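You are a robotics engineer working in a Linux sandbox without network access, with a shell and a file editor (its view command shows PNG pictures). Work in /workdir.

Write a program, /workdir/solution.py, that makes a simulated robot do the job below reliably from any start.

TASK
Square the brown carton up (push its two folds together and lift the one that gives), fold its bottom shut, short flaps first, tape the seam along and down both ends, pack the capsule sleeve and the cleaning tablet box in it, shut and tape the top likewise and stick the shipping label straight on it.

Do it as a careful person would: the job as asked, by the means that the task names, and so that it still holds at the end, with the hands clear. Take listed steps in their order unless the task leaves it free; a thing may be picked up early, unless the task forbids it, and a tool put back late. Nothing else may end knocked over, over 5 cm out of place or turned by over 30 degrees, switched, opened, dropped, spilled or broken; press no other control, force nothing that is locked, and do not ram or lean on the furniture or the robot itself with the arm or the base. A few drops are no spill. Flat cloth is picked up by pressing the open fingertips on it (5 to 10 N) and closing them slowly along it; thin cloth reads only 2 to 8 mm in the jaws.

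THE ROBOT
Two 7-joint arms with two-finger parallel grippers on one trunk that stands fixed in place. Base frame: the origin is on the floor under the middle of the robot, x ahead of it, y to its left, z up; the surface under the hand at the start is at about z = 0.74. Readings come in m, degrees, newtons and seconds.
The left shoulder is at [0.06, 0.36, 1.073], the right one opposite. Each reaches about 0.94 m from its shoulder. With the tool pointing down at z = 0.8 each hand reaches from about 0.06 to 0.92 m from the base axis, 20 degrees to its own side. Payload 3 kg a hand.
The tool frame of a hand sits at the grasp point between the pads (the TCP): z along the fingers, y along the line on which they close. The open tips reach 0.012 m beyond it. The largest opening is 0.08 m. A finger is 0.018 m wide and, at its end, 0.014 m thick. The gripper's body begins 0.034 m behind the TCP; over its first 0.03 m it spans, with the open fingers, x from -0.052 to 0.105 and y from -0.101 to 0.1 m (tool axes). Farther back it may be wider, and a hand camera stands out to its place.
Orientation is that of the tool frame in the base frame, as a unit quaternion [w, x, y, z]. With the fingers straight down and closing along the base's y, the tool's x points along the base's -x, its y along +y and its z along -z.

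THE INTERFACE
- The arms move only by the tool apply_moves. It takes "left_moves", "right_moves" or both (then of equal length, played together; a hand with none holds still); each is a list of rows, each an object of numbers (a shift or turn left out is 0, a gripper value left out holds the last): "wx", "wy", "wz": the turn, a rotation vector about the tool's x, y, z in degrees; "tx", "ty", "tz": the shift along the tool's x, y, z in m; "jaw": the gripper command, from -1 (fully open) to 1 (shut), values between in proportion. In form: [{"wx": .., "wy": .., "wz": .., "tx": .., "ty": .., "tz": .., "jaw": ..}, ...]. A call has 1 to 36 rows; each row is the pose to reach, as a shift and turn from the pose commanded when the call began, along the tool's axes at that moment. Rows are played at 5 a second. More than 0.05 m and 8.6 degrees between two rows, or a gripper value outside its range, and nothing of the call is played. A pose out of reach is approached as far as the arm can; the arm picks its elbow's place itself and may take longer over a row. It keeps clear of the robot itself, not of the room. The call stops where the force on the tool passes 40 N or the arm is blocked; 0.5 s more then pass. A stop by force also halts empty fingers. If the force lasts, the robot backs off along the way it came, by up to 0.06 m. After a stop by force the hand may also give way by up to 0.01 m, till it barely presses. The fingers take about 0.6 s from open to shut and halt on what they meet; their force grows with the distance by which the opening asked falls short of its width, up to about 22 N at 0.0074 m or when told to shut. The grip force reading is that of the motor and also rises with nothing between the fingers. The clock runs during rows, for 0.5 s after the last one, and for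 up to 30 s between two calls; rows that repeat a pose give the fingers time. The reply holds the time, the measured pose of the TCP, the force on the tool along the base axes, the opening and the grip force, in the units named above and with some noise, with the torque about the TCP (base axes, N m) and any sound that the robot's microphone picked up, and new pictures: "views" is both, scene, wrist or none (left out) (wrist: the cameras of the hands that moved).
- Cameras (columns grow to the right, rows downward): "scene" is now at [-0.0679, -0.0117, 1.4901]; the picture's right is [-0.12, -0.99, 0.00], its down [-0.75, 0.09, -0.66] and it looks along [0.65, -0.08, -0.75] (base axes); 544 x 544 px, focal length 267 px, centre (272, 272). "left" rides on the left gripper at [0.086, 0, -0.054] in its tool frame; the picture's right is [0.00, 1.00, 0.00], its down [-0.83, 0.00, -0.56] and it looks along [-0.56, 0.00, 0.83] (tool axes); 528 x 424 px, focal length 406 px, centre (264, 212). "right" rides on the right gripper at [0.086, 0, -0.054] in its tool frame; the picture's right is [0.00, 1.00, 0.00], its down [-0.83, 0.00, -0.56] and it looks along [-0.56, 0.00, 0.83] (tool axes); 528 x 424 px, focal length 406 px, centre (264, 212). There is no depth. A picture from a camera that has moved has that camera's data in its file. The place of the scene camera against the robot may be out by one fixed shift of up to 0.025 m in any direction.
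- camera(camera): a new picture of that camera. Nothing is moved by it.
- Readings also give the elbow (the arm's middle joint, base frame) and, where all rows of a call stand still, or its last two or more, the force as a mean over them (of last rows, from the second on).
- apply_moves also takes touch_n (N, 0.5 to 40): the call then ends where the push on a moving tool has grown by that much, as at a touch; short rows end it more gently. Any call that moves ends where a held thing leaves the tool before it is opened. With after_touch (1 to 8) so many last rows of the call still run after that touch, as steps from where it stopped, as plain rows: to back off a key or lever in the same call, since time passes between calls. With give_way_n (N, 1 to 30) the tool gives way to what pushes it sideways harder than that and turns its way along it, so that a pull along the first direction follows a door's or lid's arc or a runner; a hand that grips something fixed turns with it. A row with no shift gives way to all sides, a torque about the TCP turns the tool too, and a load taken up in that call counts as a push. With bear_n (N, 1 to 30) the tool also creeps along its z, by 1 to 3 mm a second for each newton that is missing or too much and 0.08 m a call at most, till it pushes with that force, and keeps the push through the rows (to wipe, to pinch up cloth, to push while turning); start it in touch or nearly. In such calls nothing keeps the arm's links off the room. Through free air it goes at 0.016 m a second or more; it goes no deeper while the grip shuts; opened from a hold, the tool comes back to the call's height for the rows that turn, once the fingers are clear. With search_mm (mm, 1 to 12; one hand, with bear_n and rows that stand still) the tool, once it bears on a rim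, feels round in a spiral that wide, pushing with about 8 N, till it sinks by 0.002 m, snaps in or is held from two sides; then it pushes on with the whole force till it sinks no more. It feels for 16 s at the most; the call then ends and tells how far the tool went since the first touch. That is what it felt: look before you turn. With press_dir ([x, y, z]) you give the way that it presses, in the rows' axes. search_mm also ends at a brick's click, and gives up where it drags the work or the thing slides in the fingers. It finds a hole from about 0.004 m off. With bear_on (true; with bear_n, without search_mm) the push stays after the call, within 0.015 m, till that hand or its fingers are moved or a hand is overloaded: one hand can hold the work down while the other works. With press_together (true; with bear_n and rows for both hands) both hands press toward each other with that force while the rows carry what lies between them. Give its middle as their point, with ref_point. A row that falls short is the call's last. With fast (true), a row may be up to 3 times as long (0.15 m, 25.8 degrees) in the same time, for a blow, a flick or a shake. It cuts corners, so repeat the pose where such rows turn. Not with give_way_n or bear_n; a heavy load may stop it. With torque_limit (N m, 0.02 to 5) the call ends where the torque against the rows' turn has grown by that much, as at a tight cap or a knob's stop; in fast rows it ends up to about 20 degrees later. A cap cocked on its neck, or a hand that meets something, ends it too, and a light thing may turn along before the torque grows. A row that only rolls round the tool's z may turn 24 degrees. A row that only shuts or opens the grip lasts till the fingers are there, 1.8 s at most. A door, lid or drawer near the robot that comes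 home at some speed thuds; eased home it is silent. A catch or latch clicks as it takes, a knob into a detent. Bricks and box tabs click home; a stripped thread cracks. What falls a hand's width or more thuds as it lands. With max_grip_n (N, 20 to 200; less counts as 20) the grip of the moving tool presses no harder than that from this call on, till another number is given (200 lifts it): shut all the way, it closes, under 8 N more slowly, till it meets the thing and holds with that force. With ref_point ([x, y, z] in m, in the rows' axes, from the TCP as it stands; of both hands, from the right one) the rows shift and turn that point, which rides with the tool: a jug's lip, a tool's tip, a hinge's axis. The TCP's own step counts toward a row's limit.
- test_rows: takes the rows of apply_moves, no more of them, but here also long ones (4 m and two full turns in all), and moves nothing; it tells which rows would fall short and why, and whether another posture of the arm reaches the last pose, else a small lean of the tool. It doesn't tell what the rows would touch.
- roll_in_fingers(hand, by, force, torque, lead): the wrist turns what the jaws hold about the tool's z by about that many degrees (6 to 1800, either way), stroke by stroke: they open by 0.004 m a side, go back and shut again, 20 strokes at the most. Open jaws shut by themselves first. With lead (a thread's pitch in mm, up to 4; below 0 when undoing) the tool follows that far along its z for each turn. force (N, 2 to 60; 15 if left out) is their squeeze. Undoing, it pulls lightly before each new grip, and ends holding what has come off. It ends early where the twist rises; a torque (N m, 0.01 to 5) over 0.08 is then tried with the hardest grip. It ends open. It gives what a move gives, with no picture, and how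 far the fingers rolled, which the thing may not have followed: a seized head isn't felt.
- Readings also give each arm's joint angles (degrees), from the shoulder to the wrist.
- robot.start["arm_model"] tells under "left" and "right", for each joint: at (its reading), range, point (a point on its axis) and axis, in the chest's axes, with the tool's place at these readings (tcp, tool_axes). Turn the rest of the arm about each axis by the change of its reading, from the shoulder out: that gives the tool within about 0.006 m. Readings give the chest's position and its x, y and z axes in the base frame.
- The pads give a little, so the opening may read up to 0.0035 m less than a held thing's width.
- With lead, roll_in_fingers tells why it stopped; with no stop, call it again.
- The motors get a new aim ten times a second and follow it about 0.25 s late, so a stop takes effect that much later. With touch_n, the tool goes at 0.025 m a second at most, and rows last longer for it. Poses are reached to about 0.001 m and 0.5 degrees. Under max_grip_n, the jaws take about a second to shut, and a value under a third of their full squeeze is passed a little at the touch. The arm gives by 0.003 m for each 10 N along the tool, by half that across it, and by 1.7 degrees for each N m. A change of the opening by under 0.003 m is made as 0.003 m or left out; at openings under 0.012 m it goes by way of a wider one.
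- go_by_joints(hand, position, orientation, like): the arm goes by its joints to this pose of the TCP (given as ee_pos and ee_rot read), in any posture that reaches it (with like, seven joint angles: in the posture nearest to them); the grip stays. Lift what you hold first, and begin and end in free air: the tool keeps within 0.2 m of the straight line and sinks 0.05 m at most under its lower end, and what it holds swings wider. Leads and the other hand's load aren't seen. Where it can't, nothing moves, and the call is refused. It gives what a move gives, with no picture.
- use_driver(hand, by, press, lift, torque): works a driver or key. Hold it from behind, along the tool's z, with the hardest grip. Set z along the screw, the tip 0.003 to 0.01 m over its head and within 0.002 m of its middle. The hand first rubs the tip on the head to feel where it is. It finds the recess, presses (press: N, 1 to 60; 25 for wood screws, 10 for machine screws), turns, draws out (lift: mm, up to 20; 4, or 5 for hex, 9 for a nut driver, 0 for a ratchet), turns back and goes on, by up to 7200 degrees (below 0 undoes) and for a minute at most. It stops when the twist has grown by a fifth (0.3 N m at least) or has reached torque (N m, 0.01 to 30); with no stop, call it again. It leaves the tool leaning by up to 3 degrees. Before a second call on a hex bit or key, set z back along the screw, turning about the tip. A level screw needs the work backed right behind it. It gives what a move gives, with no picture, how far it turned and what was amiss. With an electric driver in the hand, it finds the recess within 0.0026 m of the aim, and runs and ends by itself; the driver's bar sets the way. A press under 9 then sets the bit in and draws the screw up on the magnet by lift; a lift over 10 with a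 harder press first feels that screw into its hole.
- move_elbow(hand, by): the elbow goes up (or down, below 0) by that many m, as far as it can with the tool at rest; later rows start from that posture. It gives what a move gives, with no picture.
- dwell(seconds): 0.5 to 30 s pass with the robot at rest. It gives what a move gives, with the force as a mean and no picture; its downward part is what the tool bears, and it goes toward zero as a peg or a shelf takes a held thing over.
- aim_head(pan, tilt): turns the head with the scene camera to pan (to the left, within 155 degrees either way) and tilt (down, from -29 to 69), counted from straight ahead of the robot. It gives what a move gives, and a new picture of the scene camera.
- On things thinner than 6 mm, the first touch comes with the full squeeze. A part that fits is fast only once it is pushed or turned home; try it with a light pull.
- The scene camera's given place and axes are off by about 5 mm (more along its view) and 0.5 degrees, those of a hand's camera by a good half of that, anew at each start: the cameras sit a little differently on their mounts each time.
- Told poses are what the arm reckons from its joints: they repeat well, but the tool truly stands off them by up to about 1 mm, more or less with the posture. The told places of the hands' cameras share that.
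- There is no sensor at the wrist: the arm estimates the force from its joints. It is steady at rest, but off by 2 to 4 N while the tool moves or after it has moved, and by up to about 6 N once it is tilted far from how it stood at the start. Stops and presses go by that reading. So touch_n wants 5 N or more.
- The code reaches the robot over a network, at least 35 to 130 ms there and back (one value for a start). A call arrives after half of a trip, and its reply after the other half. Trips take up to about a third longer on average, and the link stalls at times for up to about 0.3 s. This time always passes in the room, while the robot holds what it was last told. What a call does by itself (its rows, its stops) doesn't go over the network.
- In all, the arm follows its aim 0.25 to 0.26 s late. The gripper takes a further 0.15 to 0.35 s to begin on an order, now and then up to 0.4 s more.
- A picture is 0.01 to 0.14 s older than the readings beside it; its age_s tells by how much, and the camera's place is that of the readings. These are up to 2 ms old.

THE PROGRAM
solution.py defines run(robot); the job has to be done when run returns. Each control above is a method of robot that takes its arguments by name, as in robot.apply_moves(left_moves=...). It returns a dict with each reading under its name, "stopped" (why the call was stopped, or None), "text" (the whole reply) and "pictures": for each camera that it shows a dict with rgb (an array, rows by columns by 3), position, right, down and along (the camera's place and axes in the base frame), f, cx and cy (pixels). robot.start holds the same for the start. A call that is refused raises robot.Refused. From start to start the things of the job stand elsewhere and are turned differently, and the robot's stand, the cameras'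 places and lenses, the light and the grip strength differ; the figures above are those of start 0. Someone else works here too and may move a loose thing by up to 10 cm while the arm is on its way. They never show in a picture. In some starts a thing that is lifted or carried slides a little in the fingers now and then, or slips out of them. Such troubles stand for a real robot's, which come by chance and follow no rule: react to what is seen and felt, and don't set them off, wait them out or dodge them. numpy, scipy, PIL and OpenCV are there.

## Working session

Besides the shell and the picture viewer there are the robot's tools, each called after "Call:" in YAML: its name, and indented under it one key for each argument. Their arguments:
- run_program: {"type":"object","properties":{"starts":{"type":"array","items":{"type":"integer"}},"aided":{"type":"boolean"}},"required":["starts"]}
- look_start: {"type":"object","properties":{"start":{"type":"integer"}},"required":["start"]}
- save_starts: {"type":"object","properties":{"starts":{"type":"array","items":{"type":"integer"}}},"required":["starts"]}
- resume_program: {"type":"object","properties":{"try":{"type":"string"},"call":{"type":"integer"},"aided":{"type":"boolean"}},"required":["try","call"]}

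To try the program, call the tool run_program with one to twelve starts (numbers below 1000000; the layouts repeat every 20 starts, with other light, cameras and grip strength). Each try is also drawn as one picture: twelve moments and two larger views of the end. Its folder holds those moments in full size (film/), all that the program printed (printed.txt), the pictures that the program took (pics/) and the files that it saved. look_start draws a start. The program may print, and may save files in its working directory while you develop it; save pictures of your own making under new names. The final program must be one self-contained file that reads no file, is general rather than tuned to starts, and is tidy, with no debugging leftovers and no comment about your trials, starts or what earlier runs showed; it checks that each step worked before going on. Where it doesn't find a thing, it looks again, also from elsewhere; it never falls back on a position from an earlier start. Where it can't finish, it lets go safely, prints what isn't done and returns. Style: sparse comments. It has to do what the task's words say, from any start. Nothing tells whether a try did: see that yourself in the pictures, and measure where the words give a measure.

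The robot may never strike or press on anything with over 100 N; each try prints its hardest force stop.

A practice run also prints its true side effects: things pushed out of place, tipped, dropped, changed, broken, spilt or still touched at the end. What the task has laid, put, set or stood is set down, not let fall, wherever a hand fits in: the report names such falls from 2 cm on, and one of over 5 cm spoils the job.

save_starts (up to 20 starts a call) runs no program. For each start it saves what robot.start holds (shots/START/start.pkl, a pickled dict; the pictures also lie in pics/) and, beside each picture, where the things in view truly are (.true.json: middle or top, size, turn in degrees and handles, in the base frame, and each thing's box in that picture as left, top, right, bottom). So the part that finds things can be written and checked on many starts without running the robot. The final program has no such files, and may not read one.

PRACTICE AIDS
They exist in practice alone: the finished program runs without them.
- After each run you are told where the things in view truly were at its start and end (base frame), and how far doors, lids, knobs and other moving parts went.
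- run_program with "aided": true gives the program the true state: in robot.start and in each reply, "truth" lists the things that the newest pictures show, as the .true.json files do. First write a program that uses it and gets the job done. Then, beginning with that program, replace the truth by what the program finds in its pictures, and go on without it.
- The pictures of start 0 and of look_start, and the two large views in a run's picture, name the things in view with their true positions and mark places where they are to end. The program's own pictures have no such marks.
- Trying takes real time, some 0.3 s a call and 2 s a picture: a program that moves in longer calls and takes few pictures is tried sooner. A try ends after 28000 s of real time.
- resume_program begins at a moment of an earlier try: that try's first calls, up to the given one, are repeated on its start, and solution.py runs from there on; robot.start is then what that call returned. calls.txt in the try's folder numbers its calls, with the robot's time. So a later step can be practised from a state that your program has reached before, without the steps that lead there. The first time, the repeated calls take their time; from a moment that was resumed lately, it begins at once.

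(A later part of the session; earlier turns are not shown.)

Call:
run_program:
  starts: [10010,10011,10012,10013,10014,10015,10016,10017,10018,10019]

```text
start 10010: the program ran to its end; ended at 956 s after 362 calls; force stops 0; side effects: none; picture: runs/171_start10010/film.png
truly, at the start (base frame, m): capsule sleeve middle [0.54, 0.107, 0.76], turned -180.0 degrees; brown carton inside top [0.4, -0.05, 0.813], turned -90.0 degrees; cleaning tablet box middle [0.628, -0.133, 0.757], turned -94.0 degrees; shipping label middle [0.595, 0.21, 0.815], turned -90.0 degrees; label feeder middle [0.621, 0.21, 0.777], turned -90.0 degrees; long dark post middle [0.615, 0.405, 0.832], turned -90.0 degrees; long dark post middle [0.615, 0.455, 0.832], turned -90.0 degrees; brown carton back top flap middle [0.531, -0.19, 0.751], turned to 0.0 degrees (shut 90.0, open 0.0); brown carton left top flap middle [0.527, -0.02, 0.748], turned to 0.0 degrees (shut 90.0, open 0.0); brown carton back wall middle [0.445, -0.19, 0.751], turned to 178.0 degrees (shut 90.0, open 0.0); brown carton left wall middle [0.445, -0.02, 0.748], turned to 2.0 degrees (shut 90.0, open 0.0); brown carton front top flap middle [0.531, -0.05, 0.742], turned to 0.0 degrees (shut 90.0, open 0.0); short pale post middle [0.615, 0.505, 0.818], turned -90.0 degrees; leaflet middle [0.819, -0.12, 0.873], turned -90.0 degrees; brown carton back bottom flap middle [0.359, -0.19, 0.751], turned to 0.0 degrees (shut 90.0, open 0.0); red tape gun middle [0.509, -0.426, 0.769], turned 10.0 degrees
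truly, at the end (base frame, m): brown carton middle [0.497, -0.082, 0.792], turned -92.0 degrees; shipping label middle [0.455, -0.075, 0.845], turned -2.0 degrees; long dark post middle [0.615, 0.405, 0.832], turned -90.0 degrees; red tape gun middle [0.51, -0.425, 0.769], turned 10.0 degrees; long dark post middle [0.615, 0.455, 0.832], turned -90.0 degrees; folded orange t-shirt middle [0.522, -0.635, 0.791], turned -90.0 degrees; pale shelf middle [0.42, 0.52, 0.745], turned -90.0 degrees; folded orange t-shirt middle [0.522, -0.64, 0.771], turned -89.0 degrees; short pale post middle [0.615, 0.505, 0.818], turned -90.0 degrees; folded orange t-shirt middle [0.521, -0.633, 0.75], turned -91.0 degrees; brown carton right top flap middle [0.422, -0.145, 0.839], turned to 90.0 degrees (shut 90.0, open 0.0); brown carton right wall middle [0.421, -0.181, 0.792], turned to 89.8 degrees (shut 90.0, open 0.0); short pale post middle [0.615, 0.555, 0.818], turned -90.0 degrees; label feeder middle [0.621, 0.211, 0.777], turned -90.0 degrees; post rack middle [0.615, 0.48, 0.758], turned -90.0 degrees; small carafe middle [0.445, 0.665, 0.774], turned -90.0 degrees
truly, parts that move: brown carton back top flap turns from 90 (shut) to 0 (open) degrees: 0 at the start, -112.4 to 90.3 on the way, 90.3 at the end; brown carton left top flap turns from 90 (shut) to 0 (open) degrees: 0 at the start, 0 to 135.7 on the way, 90 at the end; brown carton back wall turns from 90 (shut) to 0 (open) degrees: 178 at the start, 48 to 178 on the way, 90.2 at the end; brown carton left wall turns from 90 (shut) to 0 (open) degrees: 2 at the start, 2 to 132 on the way, 89.8 at the end; brown carton front top flap turns from 90 (shut) to 0 (open) degrees: 0 at the start, -111.1 to 90.3 on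 the way, 90.3 at the end; brown carton back bottom flap turns from 90 (shut) to 0 (open) degrees: 0 at the start, 0 to 90.4 on the way, 90 at the end; brown carton left bottom flap turns from 90 (shut) to 0 (open) degrees: 0 at the start, 0 to 148 on the way, 89.7 at the end; brown carton right wall turns from 90 (shut) to 0 (open) degrees: 2 at the start, 2 to 89.9 on the way, 89.8 at the end
The job is done.

start 10011: the program ran to its end; ended at 934 s after 364 calls; force stops 0; side effects: capsule sleeve was let fall 2 cm into its place; cleaning tablet box was let fall 3 cm into its place; picture: runs/171_start10011/film.png
truly, at the start (base frame, m): capsule sleeve middle [0.482, 0.165, 0.76], turned -106.0 degrees; brown carton inside top [0.4, -0.1, 0.813], turned -90.0 degrees; cleaning tablet box middle [0.633, -0.168, 0.757], turned 64.0 degrees; shipping label middle [0.595, 0.16, 0.815], turned -90.0 degrees; label feeder middle [0.621, 0.16, 0.777], turned -90.0 degrees; brown carton right top flap middle [0.528, -0.27, 0.744], turned to -0.0 degrees (shut 90.0, open 0.0); red tape gun middle [0.509, -0.476, 0.769], turned 10.0 degrees; brown carton back top flap middle [0.531, -0.24, 0.751], turned to 0.0 degrees (shut 90.0, open 0.0); long dark post middle [0.615, 0.355, 0.832], turned -90.0 degrees; brown carton back wall middle [0.445, -0.24, 0.751], turned to 178.0 degrees (shut 90.0, open 0.0); long dark post middle [0.615, 0.405, 0.832], turned -90.0 degrees; brown carton back bottom flap middle [0.359, -0.24, 0.751], turned to 0.0 degrees (shut 90.0, open 0.0); brown carton front top flap middle [0.531, -0.1, 0.742], turned to 0.0 degrees (shut 90.0, open 0.0); brass thumb nut middle [0.535, 0.36, 0.75], turned -90.0 degrees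; leaflet middle [0.819, -0.17, 0.873], turned -90.0 degrees; brown carton left top flap middle [0.527, -0.07, 0.748], turned to 0.0 degrees (shut 90.0, open 0.0)
truly, at the end (base frame, m): brown carton middle [0.499, -0.13, 0.792], turned -92.0 degrees; shipping label middle [0.457, -0.127, 0.845], turned -1.0 degrees; long dark post middle [0.615, 0.355, 0.832], turned -90.0 degrees; red tape gun middle [0.511, -0.474, 0.769], turned 10.0 degrees; long dark post middle [0.615, 0.405, 0.832], turned -90.0 degrees; pale shelf middle [0.42, 0.47, 0.745], turned -90.0 degrees; brass thumb nut middle [0.535, 0.36, 0.75], turned -90.0 degrees; brown carton right top flap middle [0.425, -0.194, 0.839], turned to 90.0 degrees (shut 90.0, open 0.0); brass thumb nut middle [0.535, 0.415, 0.75], turned -90.0 degrees; brown carton right wall middle [0.424, -0.23, 0.792], turned to 89.8 degrees (shut 90.0, open 0.0); short pale post middle [0.615, 0.455, 0.818], turned -90.0 degrees; short pale post middle [0.615, 0.505, 0.818], turned -90.0 degrees; folded orange t-shirt middle [0.522, -0.685, 0.791], turned -90.0 degrees; post rack middle [0.615, 0.43, 0.758], turned -90.0 degrees; folded orange t-shirt middle [0.522, -0.69, 0.771], turned -89.0 degrees; small carafe middle [0.445, 0.615, 0.774], turned -90.0 degrees
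truly, parts that move: brown carton right top flap turns from 90 (shut) to 0 (open) degrees: -0 at the start, -0.8 to 135.7 on the way, 90 at the end; brown carton back top flap turns from 90 (shut) to 0 (open) degrees: 0 at the start, -111.6 to 90.2 on the way, 90.2 at the end; brown carton back wall turns from 90 (shut) to 0 (open) degrees: 178 at the start, 47.3 to 178 on the way, 90.2 at the end; brown carton back bottom flap turns from 90 (shut) to 0 (open) degrees: 0 at the start, 0 to 90.4 on the way, 90 at the end; brown carton front top flap turns from 90 (shut) to 0 (open) degrees: 0 at the start, -111.5 to 90.3 on the way, 90.3 at the end; brown carton left top flap turns from 90 (shut) to 0 (open) degrees: 0 at the start, 0 to 135.6 on the way, 90 at the end; brown carton left wall turns from 90 (shut) to 0 (open) degrees: 2 at the start, 2 to 132.7 on the way, 89.8 at the end; brown carton front bottom flap turns from 90 (shut) to 0 (open) degrees: 0 at the start, 0 to 90.4 on the way, 90 at the end
The job is done.

start 10012: the program ran to its end; ended at 947 s after 363 calls; force stops 0; side effects: cleaning tablet box was let fall 2 cm into its place; picture: runs/171_start10012/film.png
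truly, at the start (base frame, m): brown carton middle [0.491, 0.02, 0.742], turned -80.0 degrees; capsule sleeve middle [0.693, -0.049, 0.76], turned -76.0 degrees; brown carton inside top [0.447, 0.013, 0.813], turned -80.0 degrees; cleaning tablet box middle [0.695, -0.269, 0.757], turned 94.0 degrees; shipping label middle [0.661, 0.229, 0.815], turned -123.0 degrees; brown carton left wall middle [0.485, 0.05, 0.748], turned to 2.0 degrees (shut 90.0, open 0.0); brown carton left top flap middle [0.567, 0.064, 0.748], turned to 0.0 degrees (shut 90.0, open 0.0); label feeder middle [0.683, 0.214, 0.777], turned -123.0 degrees; brown carton back wall middle [0.515, -0.118, 0.751], turned to 178.0 degrees (shut 90.0, open 0.0); brown carton back top flap middle [0.6, -0.103, 0.751], turned to 0.0 degrees (shut 90.0, open 0.0); brown carton front top flap middle [0.576, 0.035, 0.742], turned to 0.0 degrees (shut 90.0, open 0.0); brown carton left bottom flap middle [0.404, 0.036, 0.748], turned to 0.0 degrees (shut 90.0, open 0.0); brown carton back bottom flap middle [0.43, -0.132, 0.751], turned to 0.0 degrees (shut 90.0, open 0.0); long dark post middle [0.665, 0.405, 0.832], turned -90.0 degrees; brown carton front bottom flap middle [0.406, 0.005, 0.742], turned to 0.0 degrees (shut 90.0, open 0.0); red tape gun middle [0.616, -0.435, 0.769], turned -1.0 degrees
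truly, at the end (base frame, m): brown carton middle [0.499, -0.09, 0.792], turned -90.0 degrees; shipping label middle [0.457, -0.098, 0.845], turned -179.0 degrees; pale shelf middle [0.47, 0.52, 0.745], turned -90.0 degrees; long dark post middle [0.665, 0.405, 0.832], turned -90.0 degrees; folded orange t-shirt middle [0.572, -0.635, 0.791], turned -90.0 degrees; brass thumb nut middle [0.585, 0.41, 0.75], turned -90.0 degrees; long dark post middle [0.665, 0.455, 0.832], turned -90.0 degrees; brown carton right top flap middle [0.427, -0.156, 0.839], turned to 89.8 degrees (shut 90.0, open 0.0); brown carton right wall middle [0.427, -0.192, 0.792], turned to 89.8 degrees (shut 90.0, open 0.0); brass thumb nut middle [0.585, 0.465, 0.75], turned -90.0 degrees; folded orange t-shirt middle [0.572, -0.64, 0.771], turned -89.0 degrees; red tape gun middle [0.619, -0.435, 0.769], turned -1.0 degrees; folded orange t-shirt middle [0.571, -0.633, 0.75], turned -91.0 degrees; short pale post middle [0.665, 0.555, 0.818], turned -90.0 degrees; brown carton back top flap middle [0.391, -0.09, 0.843], turned to 90.1 degrees (shut 90.0, open 0.0); post rack middle [0.665, 0.48, 0.758], turned -90.0 degrees
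truly, parts that move: brown carton left wall turns from 90 (shut) to 0 (open) degrees: 2 at the start, 2 to 132.8 on the way, 89.8 at the end; brown carton left top flap turns from 90 (shut) to 0 (open) degrees: 0 at the start, 0 to 135.3 on the way, 89.8 at the end; brown carton back wall turns from 90 (shut) to 0 (open) degrees: 178 at the start, 47.2 to 178 on the way, 90.2 at the end; brown carton back top flap turns from 90 (shut) to 0 (open) degrees: 0 at the start, -112.6 to 90.1 on the way, 90.1 at the end; brown carton front top flap turns from 90 (shut) to 0 (open) degrees: 0 at the start, -111.2 to 90.1 on the way, 90.1 at the end; brown carton left bottom flap turns from 90 (shut) to 0 (open) degrees: 0 at the start, 0 to 150.8 on the way, 89.7 at the end; brown carton back bottom flap turns from 90 (shut) to 0 (open) degrees: 0 at the start, 0 to 90.4 on the way, 90 at the end; brown carton front bottom flap turns from 90 (shut) to 0 (open) degrees: 0 at the start, 0 to 90.4 on the way, 90 at the end
Trouble in the step 'fold the bottom's long flaps': the carton seems to have been moved
The job is done.

start 10013: the program ran to its end; ended at 1001 s after 394 calls; force stops 0; side effects: capsule sleeve was let fall 2 cm into its place; cleaning tablet box was let fall 3 cm into its place; picture: runs/171_start10013/film.png
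truly, at the start (base frame, m): capsule sleeve middle [0.613, -0.055, 0.76], turned -119.0 degrees; brown carton inside top [0.347, -0.037, 0.813], turned -100.0 degrees; cleaning tablet box middle [0.622, -0.233, 0.757], turned -96.0 degrees; shipping label middle [0.516, 0.185, 0.815], turned -80.0 degrees; long dark post middle [0.565, 0.355, 0.832], turned -90.0 degrees; long dark post middle [0.565, 0.405, 0.832], turned -90.0 degrees; label feeder middle [0.542, 0.19, 0.777], turned -80.0 degrees; red tape gun middle [0.429, -0.45, 0.769], turned 16.0 degrees; short pale post middle [0.565, 0.455, 0.818], turned -90.0 degrees; brown carton back top flap middle [0.451, -0.198, 0.751], turned to 0.0 degrees (shut 90.0, open 0.0); brass thumb nut middle [0.485, 0.36, 0.75], turned -90.0 degrees; post rack middle [0.565, 0.43, 0.758], turned -90.0 degrees; short pale post middle [0.565, 0.505, 0.818], turned -90.0 degrees; brass thumb nut middle [0.485, 0.415, 0.75], turned -90.0 degrees; brown carton back wall middle [0.366, -0.182, 0.751], turned to 178.0 degrees (shut 90.0, open 0.0); brown carton back bottom flap middle [0.281, -0.167, 0.751], turned to 0.0 degrees (shut 90.0, open 0.0)
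truly, at the end (base frame, m): brown carton middle [0.508, -0.139, 0.792], turned -89.0 degrees; shipping label middle [0.465, -0.133, 0.845], turned 1.0 degrees; long dark post middle [0.565, 0.355, 0.832], turned -90.0 degrees; long dark post middle [0.565, 0.405, 0.832], turned -90.0 degrees; red tape gun middle [0.43, -0.45, 0.769], turned 17.0 degrees; short pale post middle [0.565, 0.455, 0.818], turned -90.0 degrees; brass thumb nut middle [0.485, 0.36, 0.75], turned -90.0 degrees; brass thumb nut middle [0.485, 0.415, 0.75], turned -90.0 degrees; pale shelf middle [0.37, 0.47, 0.745], turned -90.0 degrees; brown carton right top flap middle [0.437, -0.206, 0.839], turned to 90.0 degrees (shut 90.0, open 0.0); short pale post middle [0.565, 0.505, 0.818], turned -90.0 degrees; brown carton right wall middle [0.437, -0.242, 0.792], turned to 89.8 degrees (shut 90.0, open 0.0); folded orange t-shirt middle [0.471, -0.685, 0.791], turned -90.0 degrees; post rack middle [0.565, 0.43, 0.758], turned -90.0 degrees; label feeder middle [0.542, 0.19, 0.777], turned -80.0 degrees; folded orange t-shirt middle [0.472, -0.69, 0.771], turned -89.0 degrees
truly, parts that move: brown carton back top flap turns from 90 (shut) to 0 (open) degrees: 0 at the start, -111.7 to 90.3 on the way, 90.3 at the end; brown carton back wall turns from 90 (shut) to 0 (open) degrees: 178 at the start, 47.6 to 178 on the way, 90.2 at the end; brown carton back bottom flap turns from 90 (shut) to 0 (open) degrees: 0 at the start, 0 to 90.4 on the way, 90 at the end; brown carton right top flap turns from 90 (shut) to 0 (open) degrees: -0 at the start, -1 to 90 on the way, 90 at the end; brown carton right wall turns from 90 (shut) to 0 (open) degrees: 2 at the start, 2 to 89.9 on the way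, 89.8 at the end; brown carton right bottom flap turns from 90 (shut) to 0 (open) degrees: -0 at the start, -0 to 149.1 on the way, 89.7 at the end; brown carton front top flap turns from 90 (shut) to 0 (open) degrees: 0 at the start, -111.5 to 90.3 on the way, 90.3 at the end; brown carton left top flap turns from 90 (shut) to 0 (open) degrees: 0 at the start, 0 to 135.9 on the way, 90 at the end
The job is done.

start 10014: the program ran to its end; ended at 1007 s after 396 calls; force stops 0; side effects: capsule sleeve was let fall 2 cm into its place; cleaning tablet box was let fall 2 cm into its place; picture: runs/171_start10014/film.png
truly, at the start (base frame, m): capsule sleeve middle [0.65, -0.02, 0.76], turned -87.0 degrees; brown carton inside top [0.4, -0.05, 0.813], turned -90.0 degrees; cleaning tablet box middle [0.61, -0.207, 0.757], turned 77.0 degrees; shipping label middle [0.595, 0.21, 0.815], turned -90.0 degrees; red tape gun middle [0.509, -0.426, 0.769], turned 10.0 degrees; label feeder middle [0.621, 0.21, 0.777], turned -90.0 degrees; brown carton right top flap middle [0.527, -0.22, 0.744], turned to -0.0 degrees (shut 90.0, open 0.0); brown carton back top flap middle [0.531, -0.19, 0.751], turned to 0.0 degrees (shut 90.0, open 0.0); long dark post middle [0.615, 0.405, 0.832], turned -90.0 degrees; brown carton back wall middle [0.445, -0.19, 0.751], turned to 178.0 degrees (shut 90.0, open 0.0); long dark post middle [0.615, 0.455, 0.832], turned -90.0 degrees; folded orange t-shirt middle [0.521, -0.635, 0.791], turned -90.0 degrees; folded orange t-shirt middle [0.522, -0.64, 0.771], turned -89.0 degrees; brown carton back bottom flap middle [0.359, -0.19, 0.751], turned to 0.0 degrees (shut 90.0, open 0.0); leaflet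 middle [0.819, -0.12, 0.873], turned -90.0 degrees; folded orange t-shirt middle [0.52, -0.633, 0.75], turned -91.0 degrees
truly, at the end (base frame, m): brown carton middle [0.488, -0.08, 0.792], turned -90.0 degrees; shipping label middle [0.442, -0.083, 0.845], turned 1.0 degrees; red tape gun middle [0.508, -0.43, 0.769], turned 11.0 degrees; long dark post middle [0.615, 0.405, 0.832], turned -90.0 degrees; long dark post middle [0.615, 0.455, 0.832], turned -90.0 degrees; brass thumb nut middle [0.535, 0.41, 0.75], turned -90.0 degrees; pale shelf middle [0.42, 0.52, 0.745], turned -90.0 degrees; brass thumb nut middle [0.535, 0.465, 0.75], turned -90.0 degrees; folded orange t-shirt middle [0.522, -0.677, 0.791], turned -97.0 degrees; folded orange t-shirt middle [0.521, -0.648, 0.771], turned -90.0 degrees; short pale post middle [0.615, 0.505, 0.818], turned -90.0 degrees; folded orange t-shirt middle [0.521, -0.637, 0.75], turned -92.0 degrees; brown carton right top flap middle [0.416, -0.146, 0.839], turned to 90.0 degrees (shut 90.0, open 0.0); brown carton right wall middle [0.416, -0.182, 0.792], turned to 89.8 degrees (shut 90.0, open 0.0); short pale post middle [0.615, 0.555, 0.818], turned -90.0 degrees; label feeder middle [0.621, 0.21, 0.777], turned -90.0 degrees
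truly, parts that move: brown carton right top flap turns from 90 (shut) to 0 (open) degrees: -0 at the start, -0 to 90 on the way, 90 at the end; brown carton back top flap turns from 90 (shut) to 0 (open) degrees: 0 at the start, -112.1 to 90.3 on the way, 90.3 at the end; brown carton back wall turns from 90 (shut) to 0 (open) degrees: 178 at the start, 47.2 to 178 on the way, 90.2 at the end; brown carton back bottom flap turns from 90 (shut) to 0 (open) degrees: 0 at the start, 0 to 90.4 on the way, 90 at the end; brown carton right bottom flap turns from 90 (shut) to 0 (open) degrees: -0 at the start, -0 to 152.8 on the way, 89.7 at the end; brown carton right wall turns from 90 (shut) to 0 (open) degrees: 2 at the start, 2 to 132.8 on the way, 89.8 at the end; brown carton left top flap turns from 90 (shut) to 0 (open) degrees: 0 at the start, 0 to 135.6 on the way, 90 at the end; brown carton front top flap turns from 90 (shut) to 0 (open) degrees: 0 at the start, -112.3 to 90.3 on the way, 90.3 at the end
Trouble in the step 'tape the top': the arm was stopped: stopped in row 13 (right hand): the held thing left the tool; the commanded pose is now the measured one
The job is done.

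start 10015: the program ran to its end; ended at 416 s after 188 calls; force stops 1, the hardest at 50 N; side effects: none; picture: runs/171_start10015/film.png
truly, at the start (base frame, m): brown carton middle [0.395, -0.089, 0.742], turned -100.0 degrees; capsule sleeve middle [0.592, -0.025, 0.76], turned -98.0 degrees; brown carton inside top [0.351, -0.081, 0.813], turned -100.0 degrees; cleaning tablet box middle [0.608, -0.246, 0.757], turned 132.0 degrees; shipping label middle [0.494, 0.165, 0.815], turned -65.0 degrees; label feeder middle [0.518, 0.176, 0.777], turned -65.0 degrees; red tape gun middle [0.436, -0.408, 0.769], turned 2.0 degrees; brown carton left top flap middle [0.481, -0.073, 0.748], turned to 0.0 degrees (shut 90.0, open 0.0); brown carton left wall middle [0.4, -0.059, 0.748], turned to 2.0 degrees (shut 90.0, open 0.0); brown carton back top flap middle [0.456, -0.242, 0.751], turned to 0.0 degrees (shut 90.0, open 0.0); brown carton front top flap middle [0.48, -0.104, 0.742], turned to 0.0 degrees (shut 90.0, open 0.0); brown carton left bottom flap middle [0.318, -0.045, 0.748], turned to 0.0 degrees (shut 90.0, open 0.0); brown carton front bottom flap middle [0.309, -0.074, 0.742], turned to 0.0 degrees (shut 90.0, open 0.0); folded orange t-shirt middle [0.472, -0.635, 0.791], turned -90.0 degrees; brown carton back wall middle [0.37, -0.227, 0.751], turned to 178.0 degrees (shut 90.0, open 0.0); leaflet middle [0.79, -0.16, 0.873], turned -87.0 degrees
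truly, at the end (base frame, m): capsule sleeve middle [0.592, -0.025, 0.76], turned -98.0 degrees; brown carton inside top [0.38, -0.055, 0.813], turned -88.0 degrees; cleaning tablet box middle [0.68, -0.581, 0.757], turned 60.0 degrees; shipping label middle [0.494, 0.165, 0.815], turned -66.0 degrees; long dark post middle [0.565, 0.405, 0.832], turned -90.0 degrees; long dark post middle [0.565, 0.455, 0.832], turned -90.0 degrees; folded orange t-shirt middle [0.472, -0.635, 0.791], turned -90.0 degrees; short pale post middle [0.565, 0.505, 0.818], turned -90.0 degrees; folded orange t-shirt middle [0.472, -0.64, 0.771], turned -89.0 degrees; pale shelf middle [0.37, 0.52, 0.745], turned -90.0 degrees; label feeder middle [0.518, 0.176, 0.777], turned -65.0 degrees; folded orange t-shirt middle [0.471, -0.633, 0.75], turned -91.0 degrees; short pale post middle [0.565, 0.555, 0.818], turned -90.0 degrees; red tape gun middle [0.573, -0.408, 0.769], turned 1.0 degrees; post rack middle [0.565, 0.48, 0.758], turned -90.0 degrees; brown carton right bottom flap middle [0.347, -0.226, 0.744], turned to 0.1 degrees (shut 90.0, open 0.0)
truly, parts that move: brown carton left top flap turns from 90 (shut) to 0 (open) degrees: 0 at the start, 0 to 0.2 on the way, 0.2 at the end; brown carton left wall turns from 90 (shut) to 0 (open) degrees: 2 at the start, 2 to 2 on the way, 2 at the end; brown carton back top flap turns from 90 (shut) to 0 (open) degrees: 0 at the start, 0 to 0.3 on the way, 0.3 at the end; brown carton front top flap turns from 90 (shut) to 0 (open) degrees: 0 at the start, 0 to 0.1 on the way, 0.1 at the end; brown carton left bottom flap turns from 90 (shut) to 0 (open) degrees: 0 at the start, 0 to 0.2 on the way, 0.2 at the end; brown carton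 front bottom flap turns from 90 (shut) to 0 (open) degrees: 0 at the start, 0 to 0 on the way, 0 at the end; brown carton back wall turns from 90 (shut) to 0 (open) degrees: 178 at the start, 178 to 178 on the way, 178 at the end; brown carton back bottom flap turns from 90 (shut) to 0 (open) degrees: 0 at the start, 0 to 0.3 on the way, 0.3 at the end
Trouble in the step 'make room': the arm was stopped: stopped in row 6 (right hand): the held thing left the tool; the commanded pose is now the measured one
Trouble in the step 'stand it bottom up': the left arm fell short
Trouble in the step 'stand it bottom up': the left arm fell short
Trouble in the step 'stand it bottom up': the left arm fell short
Trouble in the step 'stand it bottom up': the left arm fell short
Trouble in the step 'stand it bottom up': the left arm fell short
Trouble in the step 'stand it bottom up': the left arm fell short
Trouble in the step 'stand it bottom up': the left arm fell short
Trouble in the step 'stand it bottom up': the left arm fell short
Not done: stand it bottom up; fold the bottom's short flaps; fold the bottom's long flaps; tape the bottom; lay the carton on its side; stand it upright; spread the top's long flaps; pack the capsule sleeve; pack the tablet box; fold the top's short flaps; fold the top's long flaps; tape the top; stick the label on; put the tape gun back

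start 10016: the program ran to its end; ended at 969 s after 383 calls; force stops 0; side effects: capsule sleeve was let fall 2 cm into its place; cleaning tablet box was let fall 3 cm into its place; picture: runs/171_start10016/film.png
truly, at the start (base frame, m): brown carton middle [0.503, 0.011, 0.742], turned -110.0 degrees; capsule sleeve middle [0.713, 0.102, 0.76], turned 95.0 degrees; brown carton inside top [0.461, 0.026, 0.813], turned -110.0 degrees; cleaning tablet box middle [0.661, -0.162, 0.757], turned -107.0 degrees; shipping label middle [0.593, 0.273, 0.815], turned -94.0 degrees; label feeder middle [0.619, 0.272, 0.777], turned -94.0 degrees; long dark post middle [0.665, 0.455, 0.832], turned -90.0 degrees; brown carton back top flap middle [0.536, -0.15, 0.751], turned to 0.0 degrees (shut 90.0, open 0.0); red tape gun middle [0.551, -0.324, 0.769], turned -9.0 degrees; long dark post middle [0.665, 0.505, 0.832], turned -90.0 degrees; brown carton back wall middle [0.455, -0.121, 0.751], turned to 178.0 degrees (shut 90.0, open 0.0); brass thumb nut middle [0.585, 0.46, 0.75], turned -90.0 degrees; brown carton front top flap middle [0.584, -0.019, 0.742], turned to 0.0 degrees (shut 90.0, open 0.0); brown carton left top flap middle [0.59, 0.011, 0.748], turned to 0.0 degrees (shut 90.0, open 0.0); brown carton back bottom flap middle [0.374, -0.092, 0.751], turned to 0.0 degrees (shut 90.0, open 0.0); brass thumb nut middle [0.585, 0.515, 0.75], turned -90.0 degrees
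truly, at the end (base frame, m): brown carton middle [0.499, -0.056, 0.792], turned -98.0 degrees; shipping label middle [0.456, -0.05, 0.845], turned -7.0 degrees; folded orange t-shirt middle [0.572, -0.585, 0.791], turned -90.0 degrees; folded orange t-shirt middle [0.572, -0.59, 0.771], turned -89.0 degrees; long dark post middle [0.665, 0.455, 0.832], turned -90.0 degrees; red tape gun middle [0.554, -0.323, 0.769], turned -9.0 degrees; label feeder middle [0.619, 0.272, 0.777], turned -94.0 degrees; folded orange t-shirt middle [0.571, -0.583, 0.75], turned -91.0 degrees; pale shelf middle [0.47, 0.57, 0.745], turned -90.0 degrees; brown carton left top flap middle [0.437, 0.019, 0.839], turned to 90.0 degrees (shut 90.0, open 0.0); brown carton left wall middle [0.442, 0.055, 0.792], turned to 89.8 degrees (shut 90.0, open 0.0); brown carton right wall middle [0.414, -0.147, 0.792], turned to 89.8 degrees (shut 90.0, open 0.0); brown carton right top flap middle [0.419, -0.112, 0.839], turned to 90.0 degrees (shut 90.0, open 0.0); short pale post middle [0.665, 0.555, 0.818], turned -90.0 degrees
truly, parts that move: brown carton back top flap turns from 90 (shut) to 0 (open) degrees: 0 at the start, -112.8 to 90.3 on the way, 90.3 at the end; brown carton back wall turns from 90 (shut) to 0 (open) degrees: 178 at the start, 48 to 178 on the way, 90.2 at the end; brown carton front top flap turns from 90 (shut) to 0 (open) degrees: 0 at the start, -110.7 to 90.3 on the way, 90.3 at the end; brown carton left top flap turns from 90 (shut) to 0 (open) degrees: 0 at the start, -0.1 to 135.7 on the way, 90 at the end; brown carton back bottom flap turns from 90 (shut) to 0 (open) degrees: 0 at the start, -0.6 to 90.4 on the way, 90 at the end; brown carton left bottom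 flap turns from 90 (shut) to 0 (open) degrees: 0 at the start, 0 to 151.6 on the way, 89.7 at the end; brown carton front bottom flap turns from 90 (shut) to 0 (open) degrees: 0 at the start, -0.6 to 90.4 on the way, 90 at the end; brown carton left wall turns from 90 (shut) to 0 (open) degrees: 2 at the start, 2 to 132 on the way, 89.8 at the end
The job is done.

start 10017: the program ran to its end; ended at 1441 s after 555 calls; force stops 0; side effects: capsule sleeve was let fall 2 cm into its place; cleaning tablet box was let fall 3 cm into its place; picture: runs/171_start10017/film.png
truly, at the start (base frame, m): capsule sleeve middle [0.513, 0.145, 0.76], turned -5.0 degrees; brown carton inside top [0.38, -0.058, 0.813], turned -89.0 degrees; cleaning tablet box middle [0.626, -0.129, 0.757], turned -57.0 degrees; shipping label middle [0.696, 0.254, 0.815], turned -62.0 degrees; brown carton back top flap middle [0.514, -0.195, 0.751], turned to 0.0 degrees (shut 90.0, open 0.0); brown carton back wall middle [0.428, -0.197, 0.751], turned to 178.0 degrees (shut 90.0, open 0.0); red tape gun middle [0.583, -0.387, 0.769], turned -3.0 degrees; label feeder middle [0.719, 0.266, 0.777], turned -62.0 degrees; brown carton back bottom flap middle [0.341, -0.199, 0.751], turned to 0.0 degrees (shut 90.0, open 0.0); brown carton front top flap middle [0.511, -0.055, 0.742], turned to 0.0 degrees (shut 90.0, open 0.0); long dark post middle [0.615, 0.455, 0.832], turned -90.0 degrees; brown carton left top flap middle [0.506, -0.025, 0.748], turned to 0.0 degrees (shut 90.0, open 0.0); brown carton left wall middle [0.424, -0.027, 0.748], turned to 2.0 degrees (shut 90.0, open 0.0); brown carton front bottom flap middle [0.338, -0.059, 0.742], turned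 to 0.0 degrees (shut 90.0, open 0.0); long dark post middle [0.615, 0.505, 0.832], turned -90.0 degrees; brown carton left bottom flap middle [0.341, -0.029, 0.748], turned to 0.0 degrees (shut 90.0, open 0.0)
truly, at the end (base frame, m): brown carton middle [0.492, -0.118, 0.792], turned -92.0 degrees; shipping label middle [0.448, -0.12, 0.845], turned 179.0 degrees; folded orange t-shirt middle [0.526, -0.591, 0.791], turned -89.0 degrees; long dark post middle [0.615, 0.455, 0.832], turned -90.0 degrees; folded orange t-shirt middle [0.525, -0.595, 0.771], turned -88.0 degrees; brown carton right top flap middle [0.418, -0.181, 0.839], turned to 90.0 degrees (shut 90.0, open 0.0); long dark post middle [0.615, 0.505, 0.832], turned -90.0 degrees; brass thumb nut middle [0.535, 0.46, 0.75], turned -90.0 degrees; brown carton right wall middle [0.416, -0.217, 0.792], turned to 89.8 degrees (shut 90.0, open 0.0); folded orange t-shirt middle [0.528, -0.595, 0.75], turned -88.0 degrees; red tape gun middle [0.582, -0.388, 0.769], turned -3.0 degrees; brass thumb nut middle [0.535, 0.515, 0.75], turned -90.0 degrees; pale shelf middle [0.42, 0.57, 0.745], turned -90.0 degrees; short pale post middle [0.615, 0.555, 0.818], turned -90.0 degrees; brown carton back top flap middle [0.384, -0.114, 0.843], turned to 90.3 degrees (shut 90.0, open 0.0); brown carton front top flap middle [0.456, -0.117, 0.843], turned to 90.3 degrees (shut 90.0, open 0.0)
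truly, parts that move: brown carton back top flap turns from 90 (shut) to 0 (open) degrees: 0 at the start, -111.1 to 90.3 on the way, 90.3 at the end; brown carton back wall turns from 90 (shut) to 0 (open) degrees: 178 at the start, 47.9 to 178 on the way, 90.2 at the end; brown carton back bottom flap turns from 90 (shut) to 0 (open) degrees: 0 at the start, 0 to 90.4 on the way, 90 at the end; brown carton front top flap turns from 90 (shut) to 0 (open) degrees: 0 at the start, -111.7 to 90.3 on the way, 90.3 at the end; brown carton left top flap turns from 90 (shut) to 0 (open) degrees: 0 at the start, 0 to 135.1 on the way, 90 at the end; brown carton left wall turns from 90 (shut) to 0 (open) degrees: 2 at the start, 2 to 132.1 on the way, 89.8 at the end; brown carton front bottom flap turns from 90 (shut) to 0 (open) degrees: 0 at the start, 0 to 90.4 on the way, 90 at the end; brown carton left bottom flap turns from 90 (shut) to 0 (open) degrees: 0 at the start, 0 to 147 on the way, 89.7 at the end
Trouble in the step 'tape the top': the tape didn't take
Trouble in the step 'tape the top': the tape wasn't cut
The job is done.

start 10018: the program ran to its end; ended at 1199 s after 467 calls; force stops 0; side effects: none; picture: runs/171_start10018/film.png
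truly, at the start (base frame, m): brown carton middle [0.48, -0.129, 0.742], turned -84.0 degrees; capsule sleeve middle [0.475, 0.128, 0.76], turned 164.0 degrees; brown carton inside top [0.435, -0.134, 0.813], turned -84.0 degrees; cleaning tablet box middle [0.711, -0.261, 0.757], turned 133.0 degrees; shipping label middle [0.664, 0.19, 0.815], turned -90.0 degrees; label feeder middle [0.69, 0.19, 0.777], turned -90.0 degrees; brown carton back wall middle [0.495, -0.268, 0.751], turned to 178.0 degrees (shut 90.0, open 0.0); brown carton back bottom flap middle [0.409, -0.277, 0.751], turned to 0.0 degrees (shut 90.0, open 0.0); brown carton back top flap middle [0.581, -0.259, 0.751], turned to 0.0 degrees (shut 90.0, open 0.0); long dark post middle [0.665, 0.355, 0.832], turned -90.0 degrees; brown carton left top flap middle [0.558, -0.09, 0.748], turned to 0.0 degrees (shut 90.0, open 0.0); brown carton left wall middle [0.477, -0.099, 0.748], turned to 2.0 degrees (shut 90.0, open 0.0); brown carton front bottom flap middle [0.394, -0.138, 0.742], turned to 0.0 degrees (shut 90.0, open 0.0); red tape gun middle [0.602, -0.477, 0.769], turned -1.0 degrees; brown carton front top flap middle [0.566, -0.119, 0.742], turned to 0.0 degrees (shut 90.0, open 0.0); long dark post middle [0.665, 0.405, 0.832], turned -90.0 degrees
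truly, at the end (base frame, m): brown carton middle [0.533, -0.17, 0.792], turned -90.0 degrees; shipping label middle [0.49, -0.166, 0.845], turned 1.0 degrees; brown carton right top flap middle [0.462, -0.237, 0.839], turned to 90.0 degrees (shut 90.0, open 0.0); brown carton right wall middle [0.462, -0.273, 0.792], turned to 89.8 degrees (shut 90.0, open 0.0); pale shelf middle [0.47, 0.47, 0.745], turned -90.0 degrees; long dark post middle [0.665, 0.355, 0.832], turned -90.0 degrees; brown carton back top flap middle [0.425, -0.171, 0.843], turned to 90.3 degrees (shut 90.0, open 0.0); long dark post middle [0.665, 0.405, 0.832], turned -90.0 degrees; brass thumb nut middle [0.585, 0.36, 0.75], turned -90.0 degrees; brass thumb nut middle [0.585, 0.415, 0.75], turned -90.0 degrees; brown carton front top flap middle [0.498, -0.171, 0.843], turned to 90.3 degrees (shut 90.0, open 0.0); red tape gun middle [0.604, -0.476, 0.769], turned -1.0 degrees; short pale post middle [0.665, 0.455, 0.818], turned -90.0 degrees; brown carton back wall middle [0.39, -0.171, 0.792], turned to 90.2 degrees (shut 90.0, open 0.0); folded orange t-shirt middle [0.572, -0.685, 0.791], turned -90.0 degrees; small carafe middle [0.495, 0.615, 0.774], turned -90.0 degrees
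truly, parts that move: brown carton back wall turns from 90 (shut) to 0 (open) degrees: 178 at the start, 48 to 178 on the way, 90.2 at the end; brown carton back bottom flap turns from 90 (shut) to 0 (open) degrees: 0 at the start, 0 to 90.4 on the way, 90 at the end; brown carton back top flap turns from 90 (shut) to 0 (open) degrees: 0 at the start, -110.8 to 90.3 on the way, 90.3 at the end; brown carton left top flap turns from 90 (shut) to 0 (open) degrees: 0 at the start, -0.1 to 134.7 on the way, 90 at the end; brown carton left wall turns from 90 (shut) to 0 (open) degrees: 2 at the start, 2 to 132 on the way, 89.8 at the end; brown carton front bottom flap turns from 90 (shut) to 0 (open) degrees: 0 at the start, 0 to 90.4 on the way, 90 at the end; brown carton front top flap turns from 90 (shut) to 0 (open) degrees: 0 at the start, -110.8 to 90.3 on the way, 90.3 at the end; brown carton left bottom flap turns from 90 (shut) to 0 (open) degrees: 0 at the start, 0 to 151.2 on the way, 89.7 at the end
Trouble in the step 'tape the bottom': the arm was stopped: stopped in row 7 (right hand): the held thing left the tool; the commanded pose is now the measured one
The job is done.

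start 10019: the program ran to its end; ended at 1150 s after 448 calls; force stops 0; side effects: capsule sleeve was let fall 2 cm into its place; cleaning tablet box was let fall 2 cm into its place; picture: runs/171_start10019/film.png
truly, at the start (base frame, m): brown carton middle [0.487, 0.054, 0.742], turned -67.0 degrees; capsule sleeve middle [0.706, 0.147, 0.76], turned -70.0 degrees; brown carton inside top [0.446, 0.037, 0.813], turned -67.0 degrees; cleaning tablet box middle [0.697, -0.166, 0.757], turned 49.0 degrees; shipping label middle [0.539, 0.261, 0.815], turned -57.0 degrees; label feeder middle [0.561, 0.275, 0.777], turned -57.0 degrees; red tape gun middle [0.576, -0.333, 0.769], turned 3.0 degrees; brown carton left top flap middle [0.551, 0.115, 0.748], turned to 0.0 degrees (shut 90.0, open 0.0); brown carton left wall middle [0.475, 0.082, 0.748], turned to 2.0 degrees (shut 90.0, open 0.0); brown carton front top flap middle [0.566, 0.089, 0.742], turned to 0.0 degrees (shut 90.0, open 0.0); brown carton right wall middle [0.554, -0.102, 0.744], turned to 2.0 degrees (shut 90.0, open 0.0); brown carton right top flap middle [0.63, -0.069, 0.744], turned to -0.0 degrees (shut 90.0, open 0.0); brown carton back wall middle [0.542, -0.074, 0.751], turned to 178.0 degrees (shut 90.0, open 0.0); brown carton left bottom flap middle [0.4, 0.049, 0.748], turned to 0.0 degrees (shut 90.0, open 0.0); brown carton back top flap middle [0.622, -0.04, 0.751], turned to 0.0 degrees (shut 90.0, open 0.0); brown carton back bottom flap middle [0.463, -0.108, 0.751], turned to 0.0 degrees (shut 90.0, open 0.0)
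truly, at the end (base frame, m): brown carton middle [0.491, -0.058, 0.792], turned -89.0 degrees; shipping label middle [0.449, -0.063, 0.845], turned 2.0 degrees; folded orange t-shirt middle [0.567, -0.548, 0.791], turned -94.0 degrees; label feeder middle [0.561, 0.275, 0.777], turned -57.0 degrees; folded orange t-shirt middle [0.569, -0.546, 0.771], turned -90.0 degrees; folded orange t-shirt middle [0.569, -0.539, 0.75], turned -93.0 degrees; red tape gun middle [0.576, -0.333, 0.769], turned 3.0 degrees; brown carton right top flap middle [0.42, -0.126, 0.839], turned to 90.0 degrees (shut 90.0, open 0.0); brown carton right wall middle [0.421, -0.161, 0.792], turned to 89.8 degrees (shut 90.0, open 0.0); long dark post middle [0.665, 0.555, 0.832], turned -90.0 degrees; brown carton left wall middle [0.417, 0.042, 0.792], turned to 89.8 degrees (shut 90.0, open 0.0); brown carton left top flap middle [0.418, 0.007, 0.839], turned to 90.0 degrees (shut 90.0, open 0.0); pale shelf middle [0.47, 0.62, 0.745], turned -90.0 degrees
truly, parts that move: brown carton left top flap turns from 90 (shut) to 0 (open) degrees: 0 at the start, 0 to 135.4 on the way, 90 at the end; brown carton left wall turns from 90 (shut) to 0 (open) degrees: 2 at the start, 2 to 132.5 on the way, 89.8 at the end; brown carton front top flap turns from 90 (shut) to 0 (open) degrees: 0 at the start, -111.7 to 90.3 on the way, 90.3 at the end; brown carton right wall turns from 90 (shut) to 0 (open) degrees: 2 at the start, 2 to 132.5 on the way, 89.8 at the end; brown carton right top flap turns from 90 (shut) to 0 (open) degrees: -0 at the start, -1.2 to 90 on the way, 90 at the end; brown carton back wall turns from 90 (shut) to 0 (open) degrees: 178 at the start, 47.5 to 178 on the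 way, 90.2 at the end; brown carton left bottom flap turns from 90 (shut) to 0 (open) degrees: 0 at the start, 0 to 149.4 on the way, 89.7 at the end; brown carton back top flap turns from 90 (shut) to 0 (open) degrees: 0 at the start, -111.7 to 90.3 on the way, 90.3 at the end
Trouble in the step 'tape the top': the arm was stopped: stopped in row 15 (right hand): the held thing left the tool; the commanded pose is now the measured one
The job is done.
```

```bash
cd /workdir && cmp solution.py final_v10.py && echo same && python dev/ends.py /tmp/e1.png runs/171_start100{10,11,12,13,14} && python dev/ends.py /tmp/e2.png runs/171_start100{16,17,18,19} && ls runs/171_start10015 && cat runs/171_start10015/printed.txt
```

```text
same
calls.txt
film
film.png
pics
printed.txt
solution.py
Trouble in the step 'make room': the arm was stopped: stopped in row 6 (right hand): the held thing left the tool; the commanded pose is now the measured one
Trouble in the step 'stand it bottom up': the left arm fell short
Trouble in the step 'stand it bottom up': the left arm fell short
Trouble in the step 'stand it bottom up': the left arm fell short
Trouble in the step 'stand it bottom up': the left arm fell short
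Trouble in the step 'stand it bottom up': the left arm fell short
Trouble in the step 'stand it bottom up': the left arm fell short
Trouble in the step 'stand it bottom up': the left arm fell short
Trouble in the step 'stand it bottom up': the left arm fell short
Not done: stand it bottom up; fold the bottom's short flaps; fold the bottom's long flaps; tape the bottom; lay the carton on its side; stand it upright; spread the top's long flaps; pack the capsule sleeve; pack the tablet box; fold the top's short flaps; fold the top's long flaps; tape the top; stick the label on; put the tape gun back
```

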